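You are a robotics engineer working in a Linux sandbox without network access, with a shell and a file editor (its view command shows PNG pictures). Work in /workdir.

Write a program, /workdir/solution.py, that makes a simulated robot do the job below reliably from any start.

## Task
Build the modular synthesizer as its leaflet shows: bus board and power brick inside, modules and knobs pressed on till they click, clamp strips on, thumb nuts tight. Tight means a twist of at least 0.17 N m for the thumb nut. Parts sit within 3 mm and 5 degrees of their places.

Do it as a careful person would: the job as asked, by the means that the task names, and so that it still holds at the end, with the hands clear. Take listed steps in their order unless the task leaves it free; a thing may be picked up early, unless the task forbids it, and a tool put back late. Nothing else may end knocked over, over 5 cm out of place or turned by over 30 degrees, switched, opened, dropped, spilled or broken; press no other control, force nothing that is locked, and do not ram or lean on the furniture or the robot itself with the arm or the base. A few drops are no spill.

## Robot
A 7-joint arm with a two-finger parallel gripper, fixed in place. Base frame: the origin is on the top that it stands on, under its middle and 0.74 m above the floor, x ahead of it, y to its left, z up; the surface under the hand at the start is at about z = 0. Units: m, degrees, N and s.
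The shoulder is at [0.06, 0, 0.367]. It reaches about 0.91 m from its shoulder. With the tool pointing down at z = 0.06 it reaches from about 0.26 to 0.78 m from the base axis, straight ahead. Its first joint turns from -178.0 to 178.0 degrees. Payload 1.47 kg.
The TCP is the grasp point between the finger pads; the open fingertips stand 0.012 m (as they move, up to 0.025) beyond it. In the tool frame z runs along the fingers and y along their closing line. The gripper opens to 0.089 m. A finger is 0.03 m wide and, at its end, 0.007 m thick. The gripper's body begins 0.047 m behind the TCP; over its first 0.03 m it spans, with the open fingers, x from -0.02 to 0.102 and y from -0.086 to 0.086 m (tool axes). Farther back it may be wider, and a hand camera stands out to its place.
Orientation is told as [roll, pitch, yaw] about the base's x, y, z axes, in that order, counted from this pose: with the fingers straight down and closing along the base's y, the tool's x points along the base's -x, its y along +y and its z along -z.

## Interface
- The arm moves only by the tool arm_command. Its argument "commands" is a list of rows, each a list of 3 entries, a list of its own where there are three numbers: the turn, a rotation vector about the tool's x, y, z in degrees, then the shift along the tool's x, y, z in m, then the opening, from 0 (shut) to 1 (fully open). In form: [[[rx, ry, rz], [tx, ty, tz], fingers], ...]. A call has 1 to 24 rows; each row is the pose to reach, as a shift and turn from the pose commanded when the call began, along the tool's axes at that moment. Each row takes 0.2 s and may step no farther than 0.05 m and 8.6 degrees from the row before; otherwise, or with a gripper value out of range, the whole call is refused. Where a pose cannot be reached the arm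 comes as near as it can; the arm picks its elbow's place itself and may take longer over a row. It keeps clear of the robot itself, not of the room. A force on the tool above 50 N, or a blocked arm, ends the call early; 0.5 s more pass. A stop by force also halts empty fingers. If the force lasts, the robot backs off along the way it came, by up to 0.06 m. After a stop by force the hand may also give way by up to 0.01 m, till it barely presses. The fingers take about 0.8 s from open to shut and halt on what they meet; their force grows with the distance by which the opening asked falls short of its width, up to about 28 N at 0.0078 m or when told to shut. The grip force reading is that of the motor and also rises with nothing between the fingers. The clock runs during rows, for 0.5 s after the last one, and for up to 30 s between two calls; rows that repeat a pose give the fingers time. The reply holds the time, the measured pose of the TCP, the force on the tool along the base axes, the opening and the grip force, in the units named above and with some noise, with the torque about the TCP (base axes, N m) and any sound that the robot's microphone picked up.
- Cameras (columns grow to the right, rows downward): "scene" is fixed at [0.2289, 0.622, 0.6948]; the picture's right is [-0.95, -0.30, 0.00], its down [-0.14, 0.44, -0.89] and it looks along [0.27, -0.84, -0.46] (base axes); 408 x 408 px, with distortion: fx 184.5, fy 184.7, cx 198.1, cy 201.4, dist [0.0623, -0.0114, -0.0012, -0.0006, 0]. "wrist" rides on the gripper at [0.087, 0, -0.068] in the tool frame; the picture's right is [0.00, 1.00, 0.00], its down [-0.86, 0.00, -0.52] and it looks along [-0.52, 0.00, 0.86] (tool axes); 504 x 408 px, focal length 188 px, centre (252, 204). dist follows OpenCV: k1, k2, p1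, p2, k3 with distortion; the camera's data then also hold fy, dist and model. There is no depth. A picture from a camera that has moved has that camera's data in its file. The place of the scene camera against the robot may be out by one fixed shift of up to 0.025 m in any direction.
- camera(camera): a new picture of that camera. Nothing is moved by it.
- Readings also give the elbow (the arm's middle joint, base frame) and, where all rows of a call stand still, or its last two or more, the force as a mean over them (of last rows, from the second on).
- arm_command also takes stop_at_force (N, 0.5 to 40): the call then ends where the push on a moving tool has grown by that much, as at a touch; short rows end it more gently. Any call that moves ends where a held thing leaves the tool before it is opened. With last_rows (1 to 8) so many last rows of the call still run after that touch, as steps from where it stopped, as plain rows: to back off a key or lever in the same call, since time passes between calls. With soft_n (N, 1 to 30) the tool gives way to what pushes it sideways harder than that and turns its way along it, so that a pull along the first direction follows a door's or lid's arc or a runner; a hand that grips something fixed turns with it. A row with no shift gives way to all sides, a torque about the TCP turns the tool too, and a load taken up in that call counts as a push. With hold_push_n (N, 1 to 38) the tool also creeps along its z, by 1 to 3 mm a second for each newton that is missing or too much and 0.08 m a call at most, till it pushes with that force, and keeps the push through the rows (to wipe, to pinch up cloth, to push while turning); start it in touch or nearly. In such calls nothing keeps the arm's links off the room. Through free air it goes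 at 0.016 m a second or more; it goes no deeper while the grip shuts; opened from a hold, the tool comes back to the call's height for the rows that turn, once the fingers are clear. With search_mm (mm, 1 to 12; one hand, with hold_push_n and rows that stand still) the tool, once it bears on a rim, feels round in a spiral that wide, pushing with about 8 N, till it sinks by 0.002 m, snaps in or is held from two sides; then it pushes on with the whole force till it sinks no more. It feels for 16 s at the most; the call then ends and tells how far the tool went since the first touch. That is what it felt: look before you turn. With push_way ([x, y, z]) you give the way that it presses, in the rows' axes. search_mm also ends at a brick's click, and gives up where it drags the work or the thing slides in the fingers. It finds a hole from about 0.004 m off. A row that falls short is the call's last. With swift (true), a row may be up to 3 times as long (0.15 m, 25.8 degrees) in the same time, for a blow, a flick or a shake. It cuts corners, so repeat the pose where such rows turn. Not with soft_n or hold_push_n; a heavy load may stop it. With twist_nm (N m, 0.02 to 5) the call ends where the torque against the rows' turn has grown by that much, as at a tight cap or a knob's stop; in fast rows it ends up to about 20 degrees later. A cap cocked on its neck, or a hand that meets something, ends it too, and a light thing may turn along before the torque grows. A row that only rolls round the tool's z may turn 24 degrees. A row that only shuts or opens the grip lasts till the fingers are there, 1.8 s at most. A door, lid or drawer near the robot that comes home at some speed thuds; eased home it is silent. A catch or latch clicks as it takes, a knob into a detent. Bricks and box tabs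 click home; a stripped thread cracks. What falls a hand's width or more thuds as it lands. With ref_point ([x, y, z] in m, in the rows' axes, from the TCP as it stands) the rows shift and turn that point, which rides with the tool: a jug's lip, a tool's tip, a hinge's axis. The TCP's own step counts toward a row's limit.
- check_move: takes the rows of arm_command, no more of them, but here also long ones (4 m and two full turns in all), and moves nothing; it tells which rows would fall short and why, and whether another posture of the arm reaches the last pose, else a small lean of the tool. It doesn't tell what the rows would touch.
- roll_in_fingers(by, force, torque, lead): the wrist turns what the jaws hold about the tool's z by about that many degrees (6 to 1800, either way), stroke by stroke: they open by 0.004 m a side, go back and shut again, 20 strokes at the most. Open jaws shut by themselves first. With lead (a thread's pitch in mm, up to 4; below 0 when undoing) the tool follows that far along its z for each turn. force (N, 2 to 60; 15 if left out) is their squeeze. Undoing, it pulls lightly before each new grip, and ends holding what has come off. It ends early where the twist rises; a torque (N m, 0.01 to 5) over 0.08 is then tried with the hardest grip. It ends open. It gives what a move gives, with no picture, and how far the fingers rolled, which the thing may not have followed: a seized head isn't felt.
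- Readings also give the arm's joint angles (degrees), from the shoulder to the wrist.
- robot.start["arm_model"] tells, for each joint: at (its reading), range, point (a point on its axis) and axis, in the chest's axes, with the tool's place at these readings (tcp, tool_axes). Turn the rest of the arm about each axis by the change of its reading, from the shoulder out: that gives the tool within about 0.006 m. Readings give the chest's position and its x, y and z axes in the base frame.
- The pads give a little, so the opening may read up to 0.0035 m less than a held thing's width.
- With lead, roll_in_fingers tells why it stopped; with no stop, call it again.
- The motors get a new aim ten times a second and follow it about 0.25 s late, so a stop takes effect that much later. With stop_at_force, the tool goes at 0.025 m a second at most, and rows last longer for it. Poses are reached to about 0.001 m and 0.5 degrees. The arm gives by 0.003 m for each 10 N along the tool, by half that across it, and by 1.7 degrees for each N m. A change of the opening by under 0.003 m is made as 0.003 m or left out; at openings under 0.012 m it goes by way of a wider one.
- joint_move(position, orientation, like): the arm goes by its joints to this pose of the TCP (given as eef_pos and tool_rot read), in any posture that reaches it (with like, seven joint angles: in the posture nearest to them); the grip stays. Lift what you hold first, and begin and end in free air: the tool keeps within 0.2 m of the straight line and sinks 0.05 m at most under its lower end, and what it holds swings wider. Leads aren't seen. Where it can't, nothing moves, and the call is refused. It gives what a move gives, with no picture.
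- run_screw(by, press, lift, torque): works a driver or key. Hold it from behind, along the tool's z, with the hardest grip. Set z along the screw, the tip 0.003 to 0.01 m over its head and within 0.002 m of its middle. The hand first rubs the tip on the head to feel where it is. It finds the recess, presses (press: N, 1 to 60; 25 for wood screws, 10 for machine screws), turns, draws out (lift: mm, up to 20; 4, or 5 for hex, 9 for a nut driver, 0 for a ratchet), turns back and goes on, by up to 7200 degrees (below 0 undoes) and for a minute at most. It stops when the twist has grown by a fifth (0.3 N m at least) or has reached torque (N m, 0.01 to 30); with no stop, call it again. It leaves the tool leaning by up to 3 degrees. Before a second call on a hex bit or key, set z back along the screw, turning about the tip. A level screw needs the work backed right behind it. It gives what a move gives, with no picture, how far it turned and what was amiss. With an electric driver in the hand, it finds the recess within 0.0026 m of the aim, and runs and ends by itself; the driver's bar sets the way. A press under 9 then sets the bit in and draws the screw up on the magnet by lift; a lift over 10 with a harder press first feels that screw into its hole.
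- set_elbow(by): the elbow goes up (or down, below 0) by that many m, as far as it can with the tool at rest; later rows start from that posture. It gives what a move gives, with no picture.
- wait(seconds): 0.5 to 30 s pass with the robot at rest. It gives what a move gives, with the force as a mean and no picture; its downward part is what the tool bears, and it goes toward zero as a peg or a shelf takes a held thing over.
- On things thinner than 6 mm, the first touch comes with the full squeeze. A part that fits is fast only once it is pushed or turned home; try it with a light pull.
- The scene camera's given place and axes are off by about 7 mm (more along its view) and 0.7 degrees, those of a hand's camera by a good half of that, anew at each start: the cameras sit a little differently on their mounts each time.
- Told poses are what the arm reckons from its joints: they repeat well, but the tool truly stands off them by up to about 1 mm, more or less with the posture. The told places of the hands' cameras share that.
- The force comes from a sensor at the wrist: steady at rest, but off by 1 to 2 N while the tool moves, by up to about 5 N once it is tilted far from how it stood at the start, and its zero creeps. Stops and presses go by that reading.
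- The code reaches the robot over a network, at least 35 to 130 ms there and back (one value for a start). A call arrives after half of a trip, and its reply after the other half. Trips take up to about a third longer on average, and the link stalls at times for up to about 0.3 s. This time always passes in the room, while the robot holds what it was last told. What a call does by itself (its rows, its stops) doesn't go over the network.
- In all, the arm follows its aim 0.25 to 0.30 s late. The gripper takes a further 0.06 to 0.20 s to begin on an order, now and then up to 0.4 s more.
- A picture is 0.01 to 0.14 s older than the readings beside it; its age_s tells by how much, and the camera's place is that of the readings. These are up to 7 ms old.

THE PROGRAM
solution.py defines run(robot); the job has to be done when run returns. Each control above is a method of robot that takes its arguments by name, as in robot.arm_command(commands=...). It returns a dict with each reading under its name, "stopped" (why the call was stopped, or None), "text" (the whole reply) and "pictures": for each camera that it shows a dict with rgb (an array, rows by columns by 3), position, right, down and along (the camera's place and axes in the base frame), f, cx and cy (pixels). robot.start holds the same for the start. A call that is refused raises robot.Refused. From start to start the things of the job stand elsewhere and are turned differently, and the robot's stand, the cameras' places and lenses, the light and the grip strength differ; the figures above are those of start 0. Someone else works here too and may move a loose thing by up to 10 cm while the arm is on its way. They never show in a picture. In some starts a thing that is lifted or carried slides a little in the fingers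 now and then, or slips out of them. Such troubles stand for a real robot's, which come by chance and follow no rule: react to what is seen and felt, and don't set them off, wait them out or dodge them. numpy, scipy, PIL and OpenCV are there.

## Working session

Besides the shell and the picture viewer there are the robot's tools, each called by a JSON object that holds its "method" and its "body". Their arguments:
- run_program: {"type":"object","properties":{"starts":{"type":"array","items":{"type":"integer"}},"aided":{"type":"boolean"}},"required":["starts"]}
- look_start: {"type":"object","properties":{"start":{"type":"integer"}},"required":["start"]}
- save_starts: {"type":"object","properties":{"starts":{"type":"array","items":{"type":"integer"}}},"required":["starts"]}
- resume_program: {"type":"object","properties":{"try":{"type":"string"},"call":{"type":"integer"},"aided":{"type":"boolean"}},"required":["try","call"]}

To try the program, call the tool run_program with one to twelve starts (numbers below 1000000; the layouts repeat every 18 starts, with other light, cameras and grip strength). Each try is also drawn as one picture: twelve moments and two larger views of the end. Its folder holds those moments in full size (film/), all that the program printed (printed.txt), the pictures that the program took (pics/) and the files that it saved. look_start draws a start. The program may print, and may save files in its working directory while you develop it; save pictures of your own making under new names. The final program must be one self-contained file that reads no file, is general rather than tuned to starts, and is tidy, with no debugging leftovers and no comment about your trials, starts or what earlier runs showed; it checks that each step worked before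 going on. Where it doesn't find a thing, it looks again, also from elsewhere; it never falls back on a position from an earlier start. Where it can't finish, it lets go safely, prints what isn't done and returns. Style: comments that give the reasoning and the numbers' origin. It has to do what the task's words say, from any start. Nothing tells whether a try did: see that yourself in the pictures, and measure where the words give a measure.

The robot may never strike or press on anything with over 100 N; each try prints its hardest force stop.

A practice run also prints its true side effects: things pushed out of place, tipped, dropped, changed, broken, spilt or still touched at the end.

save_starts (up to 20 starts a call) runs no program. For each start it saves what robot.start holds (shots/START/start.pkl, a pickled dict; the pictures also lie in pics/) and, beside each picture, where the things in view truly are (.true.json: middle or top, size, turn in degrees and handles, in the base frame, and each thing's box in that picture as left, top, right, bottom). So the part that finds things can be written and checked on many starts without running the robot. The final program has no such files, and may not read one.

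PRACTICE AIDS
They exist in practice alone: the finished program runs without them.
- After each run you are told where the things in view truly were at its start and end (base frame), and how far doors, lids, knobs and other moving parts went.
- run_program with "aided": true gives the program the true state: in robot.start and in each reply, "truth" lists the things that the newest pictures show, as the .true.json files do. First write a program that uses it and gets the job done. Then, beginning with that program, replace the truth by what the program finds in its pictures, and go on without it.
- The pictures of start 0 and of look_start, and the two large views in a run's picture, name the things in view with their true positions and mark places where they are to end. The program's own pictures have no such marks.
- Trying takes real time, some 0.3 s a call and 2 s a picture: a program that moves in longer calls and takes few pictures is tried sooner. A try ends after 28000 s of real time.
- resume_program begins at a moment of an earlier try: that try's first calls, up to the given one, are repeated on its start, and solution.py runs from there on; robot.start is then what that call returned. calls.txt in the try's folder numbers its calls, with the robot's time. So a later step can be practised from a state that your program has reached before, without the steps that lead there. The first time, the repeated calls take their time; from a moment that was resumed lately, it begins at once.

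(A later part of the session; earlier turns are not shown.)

```bash
cd /workdir; cat dev/src/30_vision.py dev/src/40_parts.py
```

```text
# ----------------------------------------------------------------------------------------------
# Seeing: wire models of the things are matched to the edges in the hand camera's pictures
# ----------------------------------------------------------------------------------------------

# What changes on stepping over an edge into a thing, as weights on relative red, green and blue.
# Weights that sum to zero see a hue and are blind to shadows.
ANY = (0, 0, 0)
BRIGHTER = (0.58, 0.58, 0.58)
DARKER = (-0.58, -0.58, -0.58)
GREENER = (-2.0, 2.4, -0.4)
GOLDEN = (1.05, 0.75, -1.8)
GOLD_ON_BLACK = (1.2, 0.4, -0.4)
BLACK_ON_GREEN = (0.3, -1.4, 0.0)

SEEN = 0.45     # least support of a thing that is there: about half of its edges are plain to see

# Middle and half width of the hue in degrees, then the least and most saturation.
COLOURS = {"red": (0, 16, 0.22, 1), "yellow": (43, 21, 0.42, 1), "blue": (221, 18, 0.33, 1),
           "green": (140, 32, 0.27, 1), "brass": (42, 20, 0.42, 1), "walnut": (15, 24, 0.2, 0.75),
           "grey": (0, 180, 0, 0.3), "black": (0, 180, 0, 0.45)}


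def has_colour(rgb, name):
    hue, width, least, most = COLOURS[name]
    hsv = cv2.cvtColor(rgb.reshape(-1, 1, 3), cv2.COLOR_RGB2HSV).reshape(rgb.shape)
    return (np.abs(wrap(hsv[..., 0] - hue)) <= width) & (hsv[..., 1] >= least) & (hsv[..., 1] <= most)


class Shape:
    """Wire model of a thing, with its origin under its middle.

    Every edge sample is a row of seven vectors: its place, the edge's direction, the way into
    the thing, the colour key, the normals of the two faces that meet there, and a last one whose
    first entry says that the edge shows only where it is part of the outline."""

    def __init__(self, name, top, symmetry):
        self.name = name
        self.top = top              # height of the face that is searched for
        self.symmetry = symmetry    # the turn after which it looks the same; 0 if round
        self.samples = np.zeros((0, 7, 3))
        self.marks = np.zeros((0, 2, 3))        # places of print, and the step from each to plain ground
        self.blocks, self.solids = [], []       # both are in the hand's way, but only blocks hide edges
        self.barrels, self.paints = [], []
        self.holds = []
        self.levels = (2.0,)        # heights at which it may be lying: table and tray floor are 0 and 4
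        self.guesses = []           # turns about its middle by which a first sighting may be wrong
        self.part = self            # the upright shape of the same part
        self.lies = [self]          # the shapes of all the ways in which the part may come to lie
        self.righting = None        # for a fallen part: the turn that brings it to the lie before

    @property
    def bulk(self):
        return np.array(self.blocks + self.solids)

    @property
    def height(self):
        return self.bulk[:, 1, 2].max()

    @property
    def radius(self):
        return np.abs(self.bulk[:, :, :2]).max()

    def spins(self):
        """The turns about its axis that leave it looking the same."""
        return [turn(z=angle) for angle in range(0, 360, self.symmetry or 15)]

    def joined(self, parts):
        """This shape with others set on it, each at a place and not turned."""
        whole = Shape(self.name, self.top, self.symmetry)
        whole.levels = self.levels
        for part, place in [(self, np.zeros(3))] + parts:
            whole.samples = np.concatenate([whole.samples, part.samples + np.eye(7)[:, :1] * place])
            whole.marks = np.concatenate([whole.marks, part.marks + np.eye(2)[:, :1] * place])
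            whole.blocks += [block + place for block in part.blocks]
            whole.solids += [solid + place for solid in part.solids]
        whole.paints = self.paints
        return whole

    def laid(self, how, top, symmetry):
        """A shape made of barrels, turned by `how` through right angles and put on the ground."""
        shape = Shape(self.name, top, symmetry)
        how = shift(*-apply(how, self.height / 2 * UP)) @ how
        how = shift(z=-lowest(how, self.bulk)) @ how
        shape.samples = np.concatenate([self.samples[:, :6] @ how[:3, :3].T, self.samples[:, 6:]], 1)
        shape.samples[:, 0] += how[:3, 3]
        shape.samples[:, 3] = self.samples[:, 3]
        shape.solids = [np.sort(apply(how, solid), 0) for solid in self.solids]
        shape.barrels = [(how, *barrel[1:]) for barrel in self.barrels]
        shape.paints = [(colour, apply(how, spots)) for colour, spots in self.paints]
        return shape

    def may_lie_as(self, fallen, righting):
        fallen.part, fallen.levels, fallen.righting = self, self.levels, righting
        self.lies.append(fallen)

    def _add(self, place, along, inward, key, face, other, outline=False):
        rows = np.broadcast_arrays(place, along, inward, key, face, other, (outline, 0, 0))
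        self.samples = np.concatenate([self.samples, np.stack(rows, 1)])

    def edge(self, a, b, inward, key=ANY, face=UP, other=UP, outline=False, spacing=4.0):
        a, b = np.array(a, float), np.array(b, float)
        count = np.clip(round(norm(b - a) / spacing), 2, 18)    # or long edges would drown the details
        s = np.linspace(1.5, norm(b - a) - 1.5, count)[:, None]
        self._add(a + s * unit(b - a), unit(b - a), inward, key, face, other, outline)

    def rectangle(self, x, y, z, key=ANY, face=UP, **style):
        (x0, y0, _), (x1, y1, _) = box(x, y, 0)
        corners = np.array([(x0, y0, z), (x1, y0, z), (x1, y1, z), (x0, y1, z)])
        for a, b in zip(corners, np.roll(corners, -1, 0)):
            inward = np.cross(UP, unit(b - a))
            self.edge(a, b, inward + 0.5 * (UP - face), key, face, -inward, **style)

    def cuboid(self, x, y, z, key, spacing=4.0):
        """A block that shows only by its outline."""
        (x0, y0, z0), (x1, y1, z1) = block = box(x, y, z)
        self.blocks.append(block)
        self.rectangle(x, y, z1, key, outline=True, spacing=spacing)
        self.rectangle(x, y, z0, key, -UP, outline=True, spacing=spacing)
        for px, sx in ((x0, -1), (x1, 1)):
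            for py, sy in ((y0, -1), (y1, 1)):
                self.edge((px, py, z0), (px, py, z1), (-sx, -sy, 0), key, (sx, 0, 0), (0, sy, 0), True, spacing)

    def ring(self, x, y, z, radius, key=ANY, face=UP, rim=False, count=12):
        """A circle on a face, or a barrel's rim."""
        angle = np.arange(count) * 2 * np.pi / count
        out = np.stack([np.cos(angle), np.sin(angle), 0 * angle], 1)
        self._add((x, y, z) + radius * out, np.cross(UP, out), -out - rim * face, key, face, out if rim else face, rim)

    def barrel(self, radius, low, high, key):
        """An upright cylinder that shows only by its outline."""
        self.barrels.append((np.eye(4), radius, low, high, key))
        self.solids.append(box(radius, radius, (low, high)))
        self.ring(0, 0, low, radius, key, -UP, True, round(2 * radius))
        self.ring(0, 0, high, radius, key, UP, True, round(2 * radius))

    def paint(self, colour, xs, ys, z):
        self.paints.append((colour, np.array([(x, y, z) for x in xs for y in ys], float)))

    def mark(self, xs, ys, z, step):
        self.marks = np.concatenate([self.marks, [((x, y, z), step) for x in xs for y in ys]])

    def seen_from(self, eye):
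        """The edge samples that an eye at this place, in the thing's frame, can see."""
        rows = self.samples
        facing = (rows[:, 4:6] * (eye - rows[:, :1])).sum(2) > 0
        rows = rows[np.where(rows[:, 6, 0] > 0, facing[:, 0] != facing[:, 1], facing.any(1))]
        rows = rows[~blocked(eye, rows[:, 0], [b + [[0.4], [-0.4]] for b in self.blocks]), :4]
        for frame, radius, low, high, key in self.barrels:
            x, y, z = apply(inv(frame), eye)
            if np.hypot(x, y) > 0.3 * abs(z) + radius:      # else its sides are a mere pixel or two long
                for angle in np.arctan2(y, x) + np.array([-1, 1]) * np.arccos(radius / np.hypot(x, y)):
                    out, axis = frame[:3, :3] @ (np.cos(angle), np.sin(angle), 0), frame[:3, 2]
                    rows = np.concatenate([rows, [[frame[:3, 3] + radius * out + s * axis, axis, -out, key]
                                                  for s in np.arange(low + 2, high - 1, 3)]])
        for frame, radius, low, high, _ in self.barrels[:-1]:       # each may hide the ones after it
            rays = apply(inv(frame), rows[:, 0] + np.arange(1, 16)[:, None, None] * unit(eye - rows[:, 0]))
            inside = (norm(rays[..., :2]) < radius - 0.4) & (np.abs(rays[..., 2] * 2 - low - high) < high - low - 0.8)
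            rows = rows[~inside.any(0)]
        return rows


class Camera:
    """How the hand camera truly sits against its told pose; found by calibration."""

    def __init__(self):
        self.error = np.eye(4)


class View:
    """One picture of the hand camera, with the tool's pose and opening at that moment."""

    def __init__(self, picture, camera, tool, width):
        self.image = np.asarray(picture["rgb"], np.float32)
        self.camera = camera
        axes = np.array([picture[name] for name in ("right", "down", "along")]).T
        self.told = pose(Rotation.from_matrix(axes).as_matrix(), np.array(picture["position"]) / MM)
        self.focal = picture["f"]
        self.centre = np.array([picture["cx"], picture["cy"]]) - 0.5    # pixel 0 spans 0 to 1
        self.cover = [(tool, gripper_blocks(width)[:-1])]     # poses and blocks that hide part of the view

    @property
    def pose(self):
        return self.told @ self.camera.error

    def behind(self, cover):
        """The same view with more of it hidden."""
        view = copy(self)
        view.cover = self.cover + cover
        return view

    def project(self, points, T=np.eye(4)):
        q = apply(inv(self.pose) @ T, points)
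        return self.centre + self.focal * q[..., :2] / np.maximum(q[..., 2:], 1.0)

    def sample(self, pixels):
        grid = pixels.reshape(len(pixels), -1, 2).astype(np.float32)
        colours = cv2.remap(self.image, grid, None, cv2.INTER_CUBIC, borderMode=cv2.BORDER_REPLICATE)
        return np.clip(colours, 0, 255).reshape(pixels.shape[:-1] + (3,))

    def shows(self, points, T=np.eye(4)):
        """Which points are inside the picture and not behind the gripper or other cover."""
        pixels = self.project(points, T)
        seen = ((pixels > 3) & (pixels < np.array(self.image.shape[1::-1]) - 4)).all(1)
        for frame, blocks in self.cover:
            eye = apply(inv(frame), self.pose[:3, 3])
            seen[seen] = ~blocked(eye, apply(inv(frame) @ T, points[seen]), blocks)
        return seen

    def edges(self, shape, T, reach):
        """Looks for each visible model edge within `reach` pixels along its normal. Gives the
        model points, their normals in the picture, the pixels found and how clear each edge is."""
        rows = shape.seen_from(apply(inv(T), self.pose[:3, 3]))
        rows = rows[self.shows(rows[:, 0], T)]
        if not len(rows):
            return np.zeros((0, 3)), np.zeros((0, 2)), np.zeros((0, 2)), np.zeros(0)
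        points, keys = rows[:, 0], rows[:, 3]
        pixels = self.project(points, T)
        along = unit(self.project(points + rows[:, 1], T) - pixels)
        normal = along[:, ::-1] * (1, -1)
        normal *= np.sign(((self.project(points + rows[:, 2], T) - pixels) * normal).sum(1))[:, None]
        s = np.arange(-np.ceil(2 * reach) - 3, np.ceil(2 * reach) + 4) / 2
        lines = pixels[:, None] + s[:, None] * normal[:, None]
        profile = sum(self.sample(lines + k * along[:, None]) for k in (-1.2, 0, 1.2)) / 3
        # Dividing by the local colour makes an edge in shadow count as much as one in the light;
        # the 15 grey levels keep the grain of black surfaces from counting.
        slope = (profile[:, 3:] - profile[:, :-3]) / (profile.mean(1, keepdims=True) + 15)
        s = (s[3:] + s[:-3]) / 2
        strength = np.where(keys.any(1)[:, None], (slope * keys[:, None]).sum(2), norm(slope))
        left, mid, right = strength[:, :-2], strength[:, 1:-1], strength[:, 2:]
        peak = np.where((mid >= left) & (mid > right), np.maximum(mid, 0), 0)
        best = (np.sqrt(peak) * np.exp(-(s[1:-1] / reach) ** 2)).argmax(1)
        pick = np.arange(len(best)), best
        bend = np.maximum(2 * mid[pick] - left[pick] - right[pick], 1e-6)
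        offset = s[1:-1][best] + 0.25 * np.clip((right[pick] - left[pick]) / bend, -1, 1)
        clear = peak[pick] ** 2 / (peak[pick] ** 2 + 0.1 ** 2)
        return points, normal, pixels + offset[:, None] * normal, clear

    def support(self, shape, T):
        """From 0 to 1: how well the picture bears out the shape at this pose."""
        points, normal, found, clear = self.edges(shape, T, 2.0)
        eye = apply(inv(T), self.pose[:3, 3])
        if len(points) < 12 or unit(eye)[2] < 0.4 and not shape.barrels:    # a flat thing seen edge on is a line
            return 0.0
        match = clear * np.exp(-(norm(found - self.project(points, T)) / 1.1) ** 4)
        # Edges of both main directions must match, or any straight rim would pass for a long thing.
        weights = (normal @ np.linalg.eigh(normal.T @ normal)[1]) ** 2 + 0.02
        score = np.sqrt(np.prod(match @ weights / weights.sum(0)))
        for colour, spots in shape.paints:
            spots = spots[self.shows(spots, T) & ~blocked(eye, spots + 0.5 * UP, shape.blocks)]
            if len(spots):
                score *= min(1.0, has_colour(self.sample(self.project(spots, T)), colour).mean() / 0.6)
        return score

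    def ink(self, shape, T):
        """How much the shape's marks stand out from the ground beside them."""
        places, steps = shape.marks[:, 0], shape.marks[:, 1]
        eye = apply(inv(T), self.pose[:3, 3])
        seen = np.ones(len(places), bool)
        for k in (-1, 0, 1):
            seen &= self.shows(places + k * steps, T) & ~blocked(eye, places + k * steps + 0.5 * UP, shape.bulk)
        if not seen.any():
            return 0.0
        before, on, after = (self.sample(self.project((places + k * steps)[seen], T)) for k in (-1, 0, 1))
        # The lesser of the two differences ignores the border of a shadow.
        return np.mean(np.minimum(norm(on - before), norm(on - after)) / (norm(on) + 25))

    def plan(self, T, half, step):
        """The plane z = 0 of the frame T as if seen square on, and which of it is in sight."""
        x, y = (np.arange(-round(h / step), round(h / step) + 1) * step for h in half)
        points = np.stack(np.broadcast_arrays(x[None], y[:, None], 0.0), 2)
        coarse = points[::3, ::3]
        seen = self.shows(coarse.reshape(-1, 3), T).reshape(coarse.shape[:2]).astype(np.float32)
        seen = cv2.resize(seen, points.shape[1::-1]) > 0.99
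        return self.sample(self.project(points, T)), seen, points


def fit(views, shape, T, slack, reach=3.0, pivot=np.eye(4), camera=None):
    """Refines the pose T to match the edges in all views. `slack` holds how far it may be off along
< truncated lines 280-301 >
...))
        for scale in span * np.array([0.8, 0.5, 0.35]):
            weight = clear / (1 + ((miss - J @ step) / scale) ** 2) / scale ** 2
            step = np.linalg.solve(J.T * weight @ J + np.diag(slack ** -2.0),
                                   J.T @ (weight * miss) - change / slack ** 2)
        change[:-len(views)] += step[:-len(views)]
        T = T @ pivot @ nudge(step[:6]) @ inv(pivot)
        if camera:
            camera.error = camera.error @ nudge(step[6:12])
    return T


def sightings(view, shape, centre, radius, ground, count):
    """Poses near `centre` at which the shape might lie flat at the height `ground`, best first.

    The picture is mapped on the level of the shape's upper edges. There those edges are a rigid
    pattern, so all places are tried at once by correlation, for one turn after the other."""
    rows = shape.seen_from(1e5 * UP + (1, 2, 0))
    rows = rows[(np.abs(rows[:, 0, 2] - shape.top) < (13 if shape.barrels else 2.5)) & (np.abs(rows[:, 1, 2]) < 0.8)]
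    points, keys = rows[:, 0, :2], rows[:, 3]
    normal = unit(rows[:, 1, 1::-1] * (1, -1))
    normal *= np.sign((normal * rows[:, 2, :2]).sum(1))[:, None]
    level, size = ground + shape.top, norm(points).max()
    step = max((view.pose[2, 3] - level) / view.focal, size / 60, radius / 160)
    border, middle = int(size / step) + 2, int(radius / step)
    image, seen, grid = view.plan(shift(centre[0], centre[1], level), [(border + middle) * step] * 2, step)
    smooth = cv2.GaussianBlur(image, (0, 0), 0.7)
    scale = seen[..., None] / (cv2.GaussianBlur(image, (0, 0), 2.5) + 15)
    slope = (cv2.Sobel(smooth, -1, 1, 0) + 1j * cv2.Sobel(smooth, -1, 0, 1)) * scale / 4
    # Gradients are complex numbers. Squared, they no longer tell which side is the brighter.
    # For each colour key there are 16 maps: how clear an edge is at each of 16 bearings.
    kinds, kind = np.unique(keys, axis=0, return_inverse=True)
    power = np.where(keys.any(1), 1, 2)
    maps = []
    for key in kinds:
        field = slope @ key if key.any() else (slope ** 2).sum(2)
        field = field / (np.abs(field) + (0.12 if key.any() else 0.12 ** 2))
        maps += [cv2.GaussianBlur(np.maximum((field * bearing).real, 0).astype(np.float32), (0, 0), 0.8)
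                 for bearing in np.exp(-2j * np.pi * np.arange(16) / 16)]
    paints = [((has_colour(smooth, colour) & seen).astype(np.float32), spots[:, :2]) for colour, spots in shape.paints]
    grid = grid[border:-border, border:-border]

    def mean_over(layers, places, spin):
        places = places @ (1, 1j) * spin / step
        total = np.zeros(grid.shape[:2], np.float32)
        for layer, row, column in zip(layers, *np.round([places.imag, places.real]).astype(int) + border):
            total += layer[row:row + len(total), column:column + len(total)]
        return total / len(places)

    best, best_yaw = np.zeros(grid.shape[:2]), np.zeros(grid.shape[:2])
    for yaw in np.arange(0, 180, np.degrees(2.2 * step / size)) if shape.symmetry else [0]:
        spin = np.exp(1j * np.radians(yaw))
        score = 1.0
        for mask, spots in paints:
            score = score * np.minimum(1, mean_over([mask] * len(spots), spots, spin) / 0.6)
        if np.max(score) > 0.5:
            bearing = np.round(np.angle((normal @ (1, 1j) * spin) ** power) * 8 / np.pi).astype(int) % 16
            score = score * mean_over([maps[k] for k in 16 * kind.ravel() + bearing], points, spin)
            best_yaw[score > best] = yaw
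            best = np.maximum(best, score)
    best[norm(grid) > radius] = 0
    found = []
    while len(found) < count and best.max() > 0.15:
        at = np.unravel_index(best.argmax(), best.shape)
        found.append(shift(*(grid[at][:2] + centre[:2]), ground) @ turn(z=best_yaw[at]))
        best[norm(grid - grid[at]) < 0.3 * size + 12] = 0
    return found


def support(views, shape, T):
    return min(view.support(shape, T) for view in views)


def settle(views, shape, T, reach=4.0):
    """The pose near T that suits the views best, and its support. A thing is taken to lie flat
    unless a tilted pose does clearly better, as a small tilt is easily read into the grain."""
    yaw = 15 if shape.symmetry else 0.01
    middle = shift(z=shape.top)

    def best(starts, slack):
        return max((fit(views, shape, start, slack, reach, middle) for start in starts),
                   key=lambda found: support(views, shape, found))

    starts = [levelled(T @ middle) @ guess @ inv(middle) for guess in [np.eye(4)] + shape.guesses]
    flat = best([start for start in starts if tilt_of(start) < 1], (10, 10, 5, 0.01, 0.01, yaw))
    T = best([T if tilt_of(T) > 1 else flat] + [start for start in starts if tilt_of(start) > 1], (10, 10, 10, 15, 15, yaw))
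    gain = support(views, shape, T) - support(views, shape, flat)
    if gain < 0.05 or shape.barrels and (gain < 0.12 or tilt_of(T) < 15):
        T = flat
    if len(shape.marks):    # it looks alike both ways round but for its marks
        T = max((T, T @ turn(z=180)), key=lambda way: sum(view.ink(shape, way) for view in views))
    return T, support(views, shape, T)


def overlap(shape_a, A, shape_b, B):
    """Whether two things would fill the same space if they stood at the same height."""
    return clearance(grounded(A), shape_a.bulk, grounded(B), shape_b.bulk) < -1.5


def detect(view, shape, centre, radius, count, levels=None):
    """Where the view shows things of this shape round the centre: (pose, support), best first."""
    found = []
    tries = [settle([view], shape, T) for level in levels or shape.levels
             for T in sightings(view, shape, centre, radius, level, count)]
    for T, score in sorted(tries, key=lambda item: -item[1]):
        whole = view.shows(shape.samples[:, 0], T).mean() > 0.75    # a few edges fit almost anywhere
        if score > SEEN and whole and not any(overlap(shape, T, shape, other) for other, _ in found):
            found.append((T, score))
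    return found


# ----------------------------------------------------------------------------------------------
# The kit. Sizes were measured in the hand camera's pictures, heights of seats by touch.
# ----------------------------------------------------------------------------------------------

# A way to take a part: the lowest spot for the middle of the fingertips, the side that the
# camera is on (the jaws close across that), and the part's width there.
Hold = namedtuple("Hold", "spot heading width")

PITCH = 40.64                       # 8 units of the Eurorack grid: the width of a module's slot
STUD_X, STUD_Y = 122.0, 58.0
SHAFT_Y = 33.0


def case_shape():
    """The case; x runs along it, and y from the brick's bay toward the bus board's pins."""
    shape = Shape("case", 50, 360)
    shape.levels = (0.0,)
    shape.blocks.append(box(103, 56, (0, 9)))
    for side in (-1, 1):
        cheek = (side * 102.8, side * 139.6)
        shape.rectangle(cheek, 72.2, 50)
        shape.blocks += [box(cheek, 72.2, (0, 50)), box(103, (side * 56, side * 72.5), (0, 48)),
                         box(103, (side * 65.2, side * 72.5), (0, 50))]
        for y, z, inward, key in ((56, 48, 1, BRIGHTER), (65.2, 50, 1, BRIGHTER), (72.5, 50, -1, ANY)):
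            shape.edge((-100, side * y, z), (100, side * y, z), (0, side * inward, 0), key, spacing=6)
        shape.edge((side * 102.4, -52, 9.5), (side * 102.4, 52, 9.5), (-side, 0, 0), spacing=6)
        shape.ring(side * 61, 26, 12, 6.7, GOLDEN)
        shape.solids.append(box(3, 3, (9, 22)) + (side * 61, 26, 0))
        shape.solids += [box(1.5, (51, 56) * np.array(side), (9, 46)) + (k * PITCH / 2, 0, 0) for k in (-3, -1, 1, 3)]
        for y in (-STUD_Y, STUD_Y):
            shape.ring(side * STUD_X, y, 68, 2.3, count=8)
            shape.solids.append(box(3, 3, (50, 68)) + (side * STUD_X, y, 0))
    shape.rectangle(28.5, (-47.6, -4.6), 14, BRIGHTER)
    shape.rectangle(25.6, (-44.7, -7.5), 14, DARKER)
    shape.solids.append(box(28.5, (-47.6, -4.6), (9, 14)))
    shape.mark((-27, 27), range(-40, -10, 4), 14, (5, 0, 0))
    shape.paint("walnut", (-130, -112, 112, 130), (-40, -20, 0, 20, 40), 50)
    return shape


def tray_shape(x, y):
    shape = Shape("tray", 12, 180)
    shape.levels = (0.0,)
    shape.blocks.append(box(x, y, (0, 4)))
    for side in (-1, 1):    # the corners are rounded, so the edges stop short of them
        shape.edge((side * x, 12 - y, 12), (side * x, y - 12, 12), (-side, 0, 0), DARKER, spacing=6)
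        shape.edge((12 - x, side * y, 12), (x - 12, side * y, 12), (0, -side, 0), DARKER, spacing=6)
        shape.solids += [box((side * x, side * (x - 5)), y, (0, 12.5)), box(x, (side * y, side * (y - 5)), (0, 12.5))]
    return shape


def bus_shape():
    shape = Shape("bus board", 2, 180)
    shape.levels = (18.0, 6.0)      # on its rest, or half off it
    shape.guesses = [turn(x=angle) for angle in (-40, -20, 20, 40)]
    shape.cuboid(92.3, 20, (0, 2), GREENER)
    for x in PITCH * np.arange(-2, 3):
        shape.cuboid((x - 5, x + 5), 11.3, (2, 12.5), BLACK_ON_GREEN)
        shape.rectangle((x - 2.1, x + 2.1), 10, 12.8, GOLD_ON_BLACK)
    for x in (-61, 61):
        shape.ring(x, 0, 2, 3.4, count=8)
    shape.paint("green", (-71, -51, -27, -14, 14, 27, 51, 71), (-12, 0, 12), 2)
    shape.holds = [Hold((x, 0, 4.5), 90, 10) for x in (0, -PITCH, PITCH)]      # by a header
    return shape


def brick_shape():
    shape = Shape("power brick", 18, 180)
    shape.rectangle(24.4, 17.4, 18.2, BRIGHTER, spacing=3)
    for x, side in product(range(-18, 19, 6), (-1, 1)):      # its seven vents
        shape.edge((x + 0.9 * side, -12, 18.2), (x + 0.9 * side, 12, 18.2), (-side, 0, 0), DARKER, spacing=6)
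    shape.solids.append(box(25, 18, (0, 18)))
    shape.paint("grey", (-21, 21), (-15, 0, 15), 18.2)
    shape.holds = [Hold((0, 0, 8.5), 90, 50), Hold((0, 0, 8.5), 0, 36)]        # above the bay's fence
    return shape


def module_shape(name, colour, shafts):
    """A module; its name is printed on the side that goes to the case's front, at y below zero."""
    shape = Shape(f"{name} module", 22, 360)
    shape.rectangle(20, 64.3, 22.2)
    shape.cuboid(4.7, 10.2, (22, 44), DARKER, 3)
    shape.blocks += [box(20, 64.3, (20, 22)), box(18, 50, (0, 20))]
    shape.solids += [box(3, (y - 3, y + 3), (22, 37)) for y in shafts]
    # The word at the back is under 13 mm long; the name is 22 mm long with one shaft, 32 with two.
    letters = np.arange(7.5, 10.6 if len(shafts) == 1 else 15.1, 0.75)
    shape.mark(np.r_[-letters, letters], (-17.5, -16.5, -15.5), 22.2, (0, 4.5, 0))
    if len(shafts) == 1:    # four jacks take the second shaft's place
        shape.mark((-12, -9, -6, 6, 9, 12), (-28, -41), 23, (0, 6.5, 0))
    shape.paint(colour, (-14, 14), (-56, -48, 24, 34, 44, 56), 22.2)
    shape.holds = [Hold((0, 0, 27), heading, width) for heading, width in ((90, 10), (-90, 10), (0, 22), (180, 22))]
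    return shape


def strip_shape():
    shape = Shape("clamp strip", 8, 180)
    shape.levels = (18.0, 2.0)
    shape.rectangle(134, 7.9, 8.1)
    for x in (-STUD_X, STUD_X):
        shape.ring(x, 0, 8.1, 3.9, DARKER)
    shape.blocks.append(box(134, 8, (0, 8)))
    shape.paint("grey", range(-110, 111, 20), (0,), 8.1)
    # Half a slot off its middle the fingers pass between two shafts, and the camera sees one hole.
    shape.holds = [Hold((PITCH / 2, 0, 2), 0, 16), Hold((PITCH / 2, 0, 2), 180, 16)]

    on_edge = Shape(shape.name, 16, 180)
    on_edge.cuboid(134, 4, (0, 16), ANY)
    on_edge.rectangle(134, 4, 16.1)
    on_edge.paint("grey", range(-110, 111, 20), (0,), 16.1)
    on_edge.holds = [Hold((0, 0, 5), 0, 8)]
    shape.may_lie_as(on_edge, turn(x=45))       # from 27 degrees on it falls flat by itself
    return shape


def add_falls(shape, radius, depth):
    """A round part may lie on its side, with its top toward +x, or on its head. A quarter turn in
    the hand brings it one lie nearer to upright. On its side it is taken at the top's end, so that
    the fingers reach only a few mm below it once it stands."""
    side = shape.laid(turn(y=90), radius, 360)
    side.guesses = [turn(z=angle) for angle in range(45, 360, 45)]
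    side.holds = [Hold((6, 0, 2.5), heading, 2 * radius) for heading in (180, 0)]
    shape.may_lie_as(side, turn(y=-80))
    head = shape.laid(turn(y=180), depth, 0)
    head.holds = [Hold((0, 0, 2.5), heading, 2 * radius) for heading in (180, 0)]
    shape.may_lie_as(head, turn(y=-87))


def nut_shape():
    """A knurled head, 10 mm high, on a narrow boss."""
    shape = Shape("thumb nut", 14, 0)
    shape.barrel(12.1, 4, 14.2, GOLDEN)
    shape.barrel(7, 0, 4, ANY)
    for z, face in ((14.2, UP), (0, -UP)):
        shape.ring(0, 0, z, 3, DARKER, face, count=14)
    shape.paint("brass", (-7, -4, 4, 7), (-6, 6), 10)
    shape.holds = [Hold((0, 0, 3.5), 0, 24)]
    add_falls(shape, 12, 10)
    return shape


def knob_shape():
    shape = Shape("knob", 17, 0)
    shape.barrel(9.9, 0, 16.5, DARKER)
    shape.ring(0, 0, 17.3, 7.5, BRIGHTER, count=24)
    shape.ring(0, 0, 0, 3.2, ANY, -UP, count=8)
    shape.solids.append(box(7.5, 7.5, (16.5, 17)))
    shape.paint("black", (-3, 3), (-3, 3), 12)
    shape.holds = [Hold((0, 0, 4.5), 0, 20)]
    add_falls(shape, 10, 17)
    return shape


CASE, BUS, BRICK, STRIP, NUT, KNOB = case_shape(), bus_shape(), brick_shape(), strip_shape(), nut_shape(), knob_shape()
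TRAYS = (tray_shape(120.5, 148.5), tray_shape(105.5, 93.5))
# The modules from left to right, as the leaflet shows them: name, colour and the shafts' places.
RACK = (("red", "red", (-SHAFT_Y, SHAFT_Y)), ("blue", "blue", (SHAFT_Y,)), ("yellow", "yellow", (-SHAFT_Y, SHAFT_Y)),
        ("green", "green", (SHAFT_Y,)), ("white", "grey", (SHAFT_Y,)))

# A part's place in the case; by how much it stands above that when only set down; how far it slides
# down its pins, fence, ribs, stud or shaft to get there; and what takes it home.
Seat = namedtuple("Seat", "shape place proud guided finish")

# The leaflet's steps. It has the knobs last, and they would leave the fingers no room at the strips.
STEPS = (
    [Seat(BUS, (0, 26, 13), 0, 9, None), Seat(BRICK, (0, -26, 8), 0, 6, None)],
    [Seat(module_shape(*module), ((k - 2) * PITCH, 0, 28), 0.9, 17, "press") for k, module in enumerate(RACK)],
    [Seat(STRIP, (0, y, 50), 0, 18, None) for y in (STUD_Y, -STUD_Y)],
    [Seat(NUT, (x * STUD_X, y * STUD_Y, 58), 5.3, 4.7, "tighten") for x, y in ((-1, 1), (1, -1), (1, 1), (-1, -1))],
    [Seat(KNOB, ((k - 2) * PITCH, y, 52), 1.0, 12, "press") for k, module in enumerate(RACK) for y in module[2]],
)
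SEATS = [seat for step in STEPS for seat in step]

FIXTURES = np.array([box(2000, 2000, (-50, 0)), *STAND])        # the table and the robot
# The leaflets stand behind the mat; the hand keeps out of that part of the bench, told in the case's frame.
LEAFLETS = np.array([box(900, (335, 700), (0, 300))])
```

```bash
cd /workdir; cat dev/src/45_scene.py
```

```text
# ----------------------------------------------------------------------------------------------
# What is where, and the looking that keeps this up to date
# ----------------------------------------------------------------------------------------------

# Where loose things are looked for, in the case's frame: beside it and before it, then all round.
NEAR_BY = ((-290, -50), (0, -220), (290, -50))
ALL_ROUND = NEAR_BY + ((-250, 150), (0, 150), (250, 150), (250, -220), (-250, -220), (0, 0))
LIKELY, SURE = 0.6, 0.7      # supports that chance likenesses seldom and hardly ever reach


class Thing:
    """A shape at a pose, with the view that last showed it there and that view's support."""

    def __init__(self, shape, place, view=None, score=1.0):
        self.shape, self.pose, self.view, self.score = shape, place, view, score
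        self.lies = [shape]     # the lies that later pictures may show it in
        self.misses = 0         # how often the hand has gone for it in vain

    @property
    def centre(self):
        return apply(self.pose, self.shape.top * UP)

    @property
    def credit(self):
        """Its support, less a little for a fallen lie, which is the rarer case."""
        return self.score - 0.03 * (self.shape is not self.shape.part)


class Scene:
    def __init__(self, arm):
        self.arm = arm
        self.camera = Camera()
        self.mount = None       # the camera in the tool frame
        self.bench = None       # the case's pose as first seen
        self.case = None
        self.built = []         # the seats that are filled
        self.loose = []
        self.upset = set()      # the parts of which one may have fallen over
        self.trays = {}
        self.overviews = []

    def seat_pose(self, seat, proud=0.0):
        return self.case.pose @ shift(*seat.place) @ shift(z=proud)

    def set_built(self, seats):
        self.built = seats
        self.case.shape = CASE.joined([(seat.shape, np.array(seat.place, float)) for seat in seats])

    def room(self, T, blocks, loose=None):
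        """The room between blocks at the pose T and everything known, or only some loose things."""
        near = [thing for thing in [self.case, *self.trays.values(), *(self.loose if loose is None else loose)]
                if thing.score > LIKELY and norm((thing.pose - T)[:2, 3]) < 1.5 * thing.shape.radius + 200]
        return min([clearance(T, blocks, np.eye(4), FIXTURES), clearance(T, blocks, self.bench, LEAFLETS)]
                   + [clearance(T, blocks, thing.pose, thing.shape.bulk) for thing in near])

    def floor_under(self, point):
        """The height of the table, a tray's floor or the case at this point."""
        tops = [0.0]
        for thing in [self.case, *self.trays.values()]:
            place = apply(inv(thing.pose), point)[:2]
            tops += [high[2] for low, high in thing.shape.blocks if (low[:2] < place).all() and (place < high[:2]).all()]
        return max(tops)

    def is_possible(self, shape, T, view, doubt):
        """Whether a loose thing can be at T, if its height is in doubt by so much. It cannot be
        inside something else, nor a small one float, nor can it be in line with its built like."""
        underside = apply(T, np.array(list(product((-0.6, 0, 0.6), (-0.6, 0, 0.6), (0,)))) * shape.bulk.max((0, 1)))
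        rise = min(spot[2] - self.floor_under(spot) for spot in underside)
        eye = view.pose[:3, 3]
        sight = unit(apply(T, shape.top * UP) - eye)
        built = [self.seat_pose(seat, seat.shape.top)[:3, 3] for seat in self.built if seat.shape is shape.part]
        return (-doubt < rise < (doubt + 15 if shape.barrels else 80)
                and all(norm(np.cross(place - eye, sight)) > 9 for place in built))

    def snap(self):
        arm = self.arm
        view = View(arm.robot.camera(camera="wrist")["pictures"]["wrist"], self.camera, arm.tool, arm.width)
        self.mount = inv(arm.tool) @ view.pose
        return view

    def look(self, target, distance, along=None, unlike=None, aslant=False):
        """Takes a picture of the target from about this distance, if possible with the direction
        `along` across the picture, which is its wider way, from another side than `unlike`, and
        if `aslant` from 35 degrees or more off the vertical."""
        arm, options = self.arm, []
        bearing = arm.kin.polar(shift(*target))[1]
        for offset, outward, farther in product(range(-165, 166, 15), range(-45, 46, 15), (1, 1.3)):
            T = turn(z=bearing) @ turn(y=-outward) @ hand(offset)
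            # 18 degrees above the camera's axis the target is well clear of the fingers.
            sight = (T @ self.mount)[:3, :3] @ unit(np.array([0, -0.33, 1]))
            T[:3, 3] = target - farther * distance * sight - (T @ self.mount)[:3, 3]
            cost = (abs(outward) / 20 + 8 * (1 + sight[2]) + 5 * farther + abs(offset) / 100
                    + abs(arm.kin.roll(T) - arm.joints[6]) / 200)
            if aslant:
                cost += 30 * max(0, -sight[2] - np.cos(np.radians(35)))
            if along is not None:
                cost += 2 * abs(np.cos(np.radians(bearing + offset - along)))
            if unlike:
                cost += 20 * max(0, 0.35 - norm(sight - unit(target - unlike.pose[:3, 3])))
            options.append((cost, T))
        for _, T in sorted(options, key=lambda option: option[0]):
            if self.room(T, gripper_blocks(arm.opening)) > 20 and arm.kin.reaches(T):
                arm.travel(T)
                return self.snap()
        raise Trouble("there is no place to look from")

    # -- the case

    def find_case(self):
        """Pans over the bench from 330 mm up, which is above the standing leaflets."""
        for bearing in (-40, -5, -75, 30, 65, -40):
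            self.arm.swing(turn(z=bearing) @ shift(400, 0, 330) @ hand(0, 20))
            found = detect(self.snap(), CASE, apply(turn(z=bearing), (450, 0, 0)), 280, 3)
            if found and found[0][1] > LIKELY:
                with suppress(Trouble):
                    self.bench = self.calibrate(grounded(found[0][0]))
                    self.case = Thing(CASE, self.bench)
                    return
                self.arm.travel(self.arm.overhead(self.arm.aim, 300))
        raise Trouble("the case is not to be seen")

    def calibrate(self, case):
        """The camera sits up to 10 mm off its told place. With the wrist turned five ways over
        the case, only the right correction lets all pictures show the case at one place."""
        arm = self.arm
        bearing = arm.kin.polar(case)[1]
        corners = np.array(list(product((-100, 100), (-70, 70), (50,))))
        views, seen = [], []
        self.camera.error = np.eye(4)
        for out, z, offset, lean in ((0, 170, -110, 0), (-40, 140, -20, 20), (50, 120, 0, 0), (0, 170, 70, 0),
                                     (0, 120, 150, 0)):
            arm.travel(shift(*case[:2, 3], z) @ turn(z=bearing) @ shift(out) @ hand(offset, lean))
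            view = self.snap()
            for T in sightings(view, CASE, case[:3, 3], 40, 0, 1):
                T = min((T, T @ turn(z=180)), key=lambda way: gap(way, case)[1])
                T = fit([view], CASE, T, (10, 10, 10, 1, 1, 3), 5)
                views.append(view)
                seen.append(apply(inv(view.pose) @ T, corners))
        if len(views) < 4:
            raise Trouble("the case is not where it was")

        def misses(x):
            told = [apply(inv(view.told @ nudge(x[6:])) @ case @ nudge(x[:6]), corners) for view in views]
            return np.r_[np.ravel(told) - np.ravel(seen), 10 * x[2:5]]      # the case stands on the table

        x = least_squares(misses, np.zeros(12), loss="soft_l1").x
        self.camera.error = nudge(x[6:])
        case = settle(views, CASE, case @ nudge(x[:6]))[0]
        for reach in (4, 2):
            case = fit(views, CASE, grounded(case), (9, 9, 0.05, 0.05, 0.05, 3), reach, camera=self.camera)
        if support(views, CASE, case) < LIKELY:
            raise Trouble("the pictures of the case do not agree")
        return case

    def track_case(self, view):
        """Measures the case in this view, so that it shares the arm's small errors at this posture.
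        If it has been moved it is found again, and False is returned."""
        case = self.case
        T = fit([view], case.shape, grounded(case.pose), (5, 5, 1.5, 0.2, 0.2, 2), 4)
        if view.support(case.shape, T) > 0.5:
            case.pose = T
            return True
        for distance in (300, 380):
            view = self.look(case.centre, distance, yaw_of(case.pose))
            for T, _ in detect(view, case.shape, case.centre, distance - 150, 3)[:1]:
                case.pose = grounded(min((T, T @ turn(z=180)), key=lambda way: gap(way, case.pose)[1]))
                return False
        raise Trouble("the case is not to be seen")

    def sits(self, seat, view, proud=0.0):
        """Whether the part is seen in its seat, well within the task's 3 mm and 5 degrees: in this
        view, or else from one of two other sides."""
        shape = seat.shape
        for again in range(3):
            if again:
                view = self.look(self.seat_pose(seat, shape.top)[:3, 3], max(150, 1.4 * shape.radius), unlike=view)
            hidden = [(self.seat_pose(seat, proud), shape.bulk)] * (seat not in self.built)
            if self.track_case(view.behind(hidden)):
                place = self.seat_pose(seat, proud)
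                T = fit([view], shape, place, (3, 3, 0.7, 0.5, 0.5, 3 if shape.symmetry else 0.01), 3)
                distance, angle = gap(T, place)
                if view.support(shape, T) > SEEN and distance < 2.5 and angle < 3:
                    return True
        return False

    # -- the loose things

    def lose(self, thing):
        """Notes that a thing has left the hand, and that no picture has shown it since."""
        thing.view = None
        if thing not in self.loose:
            self.loose.append(thing)

    def note(self, view, part, centre, radius, levels=None):
        """Adds the parts of this kind that the view shows. Of two in one place the likelier stays,
        and a part that was seen upright and has not been touched since is still upright."""
        lies = part.lies if part in self.upset else [part]
        for shape in lies:
            for T, score in detect(view, shape, centre, radius, 3 if part.symmetry else 9, levels):
                thing = Thing(shape, T, view, score)
                rivals = [other for other in self.loose if overlap(shape, T, other.shape, other.pose)]
                thing.lies = [part] if any(rival.lies == [part] for rival in rivals) else lies
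                likelier = all(thing.credit + 0.1 * (rival.shape.part is part and rival.view is not view) > rival.credit
                               for rival in rivals)
                if likelier and shape in thing.lies and self.is_possible(shape, T, view, 12):
                    self.loose = [other for other in self.loose if other not in rivals] + [thing]

    def survey(self, parts, spots):
        """Looks over these spots till there is a sure sighting for every seat of these parts."""
        def missing(part):
            sure = [thing for thing in self.loose if thing.shape.part is part and thing.score > SURE]
            return sum(seat.shape is part and seat not in self.built for seat in SEATS) > len(sure)

        for x, y in spots:
            wanted = [part for part in parts if missing(part)]
            if not wanted:
                break
            centre = apply(self.bench, (x, y, 10))
            view = self.look(centre, 300, yaw_of(self.bench) + (90 if abs(x) > 280 else 0))
            self.overviews.append(view)
            for shape in TRAYS:
                for T, score in detect(view, shape, centre, 110, 1):
                    if score > SURE:
                        self.trays[shape] = Thing(shape, grounded(T), view, score)
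            for part in wanted:
                self.note(view, part, centre, 180, None if x or y else (9.0, 50.0))
        # Weak sightings are kept only where nothing better was found.
        self.loose = [thing for thing in self.loose if thing.score > SURE or missing(thing.shape.part)]

    def rested(self, shape, T, view):
        """T brought down on the floor under it, if it is about there, and fitted to this view. The
        arm's errors of 1 mm make the height from two views doubtful by three times as much."""
        floor = self.floor_under(T[:3, 3])
        if tilt_of(T) > 1 or abs(T[2, 3] - floor) > (5 if shape.barrels and floor < 5 else 2.5):
            return T
        ray = view.pose[:3, 3] - apply(T, shape.top * UP)
        T = shift(*(floor - T[2, 3]) * ray / ray[2]) @ levelled(T)
        return fit([view], shape, T, (3, 3, 0.01, 0.01, 0.01, 2 if shape.symmetry else 0.01), 2)

    def confirm(self, thing, view):
        """Whether this view and the one before show the thing at one place, which then is its pose."""
        if thing.view is None:
            return False
        # One picture tells the direction of a small thing far better than its distance.
        ray = thing.view.pose[:3, 3] - thing.centre
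        views, options = [thing.view, view], []
        for shape in thing.lies:
            start = thing.pose if shape is thing.shape else levelled(thing.pose)
            for rise in (0, 8, -8, 16, -16, 26):
                T, score = settle(views, shape, shift(*rise * ray / ray[2]) @ start, 5)
                if score > SEEN and self.is_possible(shape, T, view, 5):
                    options.append(Thing(shape, T, view, np.mean([each.support(shape, T) for each in views])))
                    if score > SURE:
                        break
        if options:
            best = max(options, key=lambda option: option.credit)
            thing.shape, thing.view, thing.score = best.shape, view, best.score
            thing.pose = self.rested(best.shape, best.pose, view)
        return bool(options)

    def locate(self, part, near):
        """A loose part of this kind that two pictures have just shown. One that is at the seat
        or was lost comes first, as it may be in the way; then the nearest of the likely."""
        surveys = 0
        for _ in range(14):
            known = [thing for thing in self.loose if thing.shape.part is part]
            if not known:
                if surveys == 2:
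                    break
                surveys += 1
                self.survey([part], ALL_ROUND)
                self.upset.add(part)
                continue
            thing = min(known, key=lambda thing: (norm((thing.centre - near)[:2]) > 20, thing.view is not None,
                                                  thing.misses, norm(thing.centre - near) + 150 * (thing.score < SURE)))
            thing.misses += 1
            if thing.view is None:
                self.upset.add(part)
            along = yaw_of(thing.pose) + 90 * (np.abs(part.bulk[..., 1]).max() == part.radius)
            fresh = thing.view and norm(thing.view.pose[:3, 3] - thing.centre) < 250
            # From straight above, a nut on its head is much like an upright one.
            view = self.look(thing.centre, max(150 if thing.view else 200, 1.4 * part.radius),
                             along if part.radius > 30 else None, thing.view if fresh else None, len(thing.lies) > 2)
            if self.confirm(thing, view):
                return thing
            self.loose.remove(thing)
            over_case = norm((self.case.pose - thing.pose)[:2, 3]) < 300
            self.note(view, part, thing.centre, 160, part.levels + (28.0, 50.0) * int(over_case))
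            for other in self.loose:
                if other.view is view and norm(other.centre - thing.centre) < 15:
                    other.misses = thing.misses
        raise Trouble(f"no {part.name} is to be found")

    def is_bare(self, T, shape):
        """Whether nothing known lies near a thing at T, and the nearest survey picture shows a
        plain, light top there, against which any part stands out."""
        margin = np.array([[-25, -25, 1], [25, 25, 0]])
        if self.room(T, np.array([shape.bulk.min((0, 1)), shape.bulk.max((0, 1))])[None] + margin) < 0.5:
            return False
        view = min(reversed(self.overviews), key=lambda view: norm((view.pose - T)[:2, 3]) // 50)
        image, seen, _ = view.plan(T, shape.bulk[:, 1, :2].max(0) + 25, 3.0)
        fine, coarse = (cv2.GaussianBlur(image, (0, 0), sigma) for sigma in (1, 3))
        return seen.all() and image.mean() > 90 and (norm(fine - coarse) / (norm(coarse) + 25)).max() < 0.08
```

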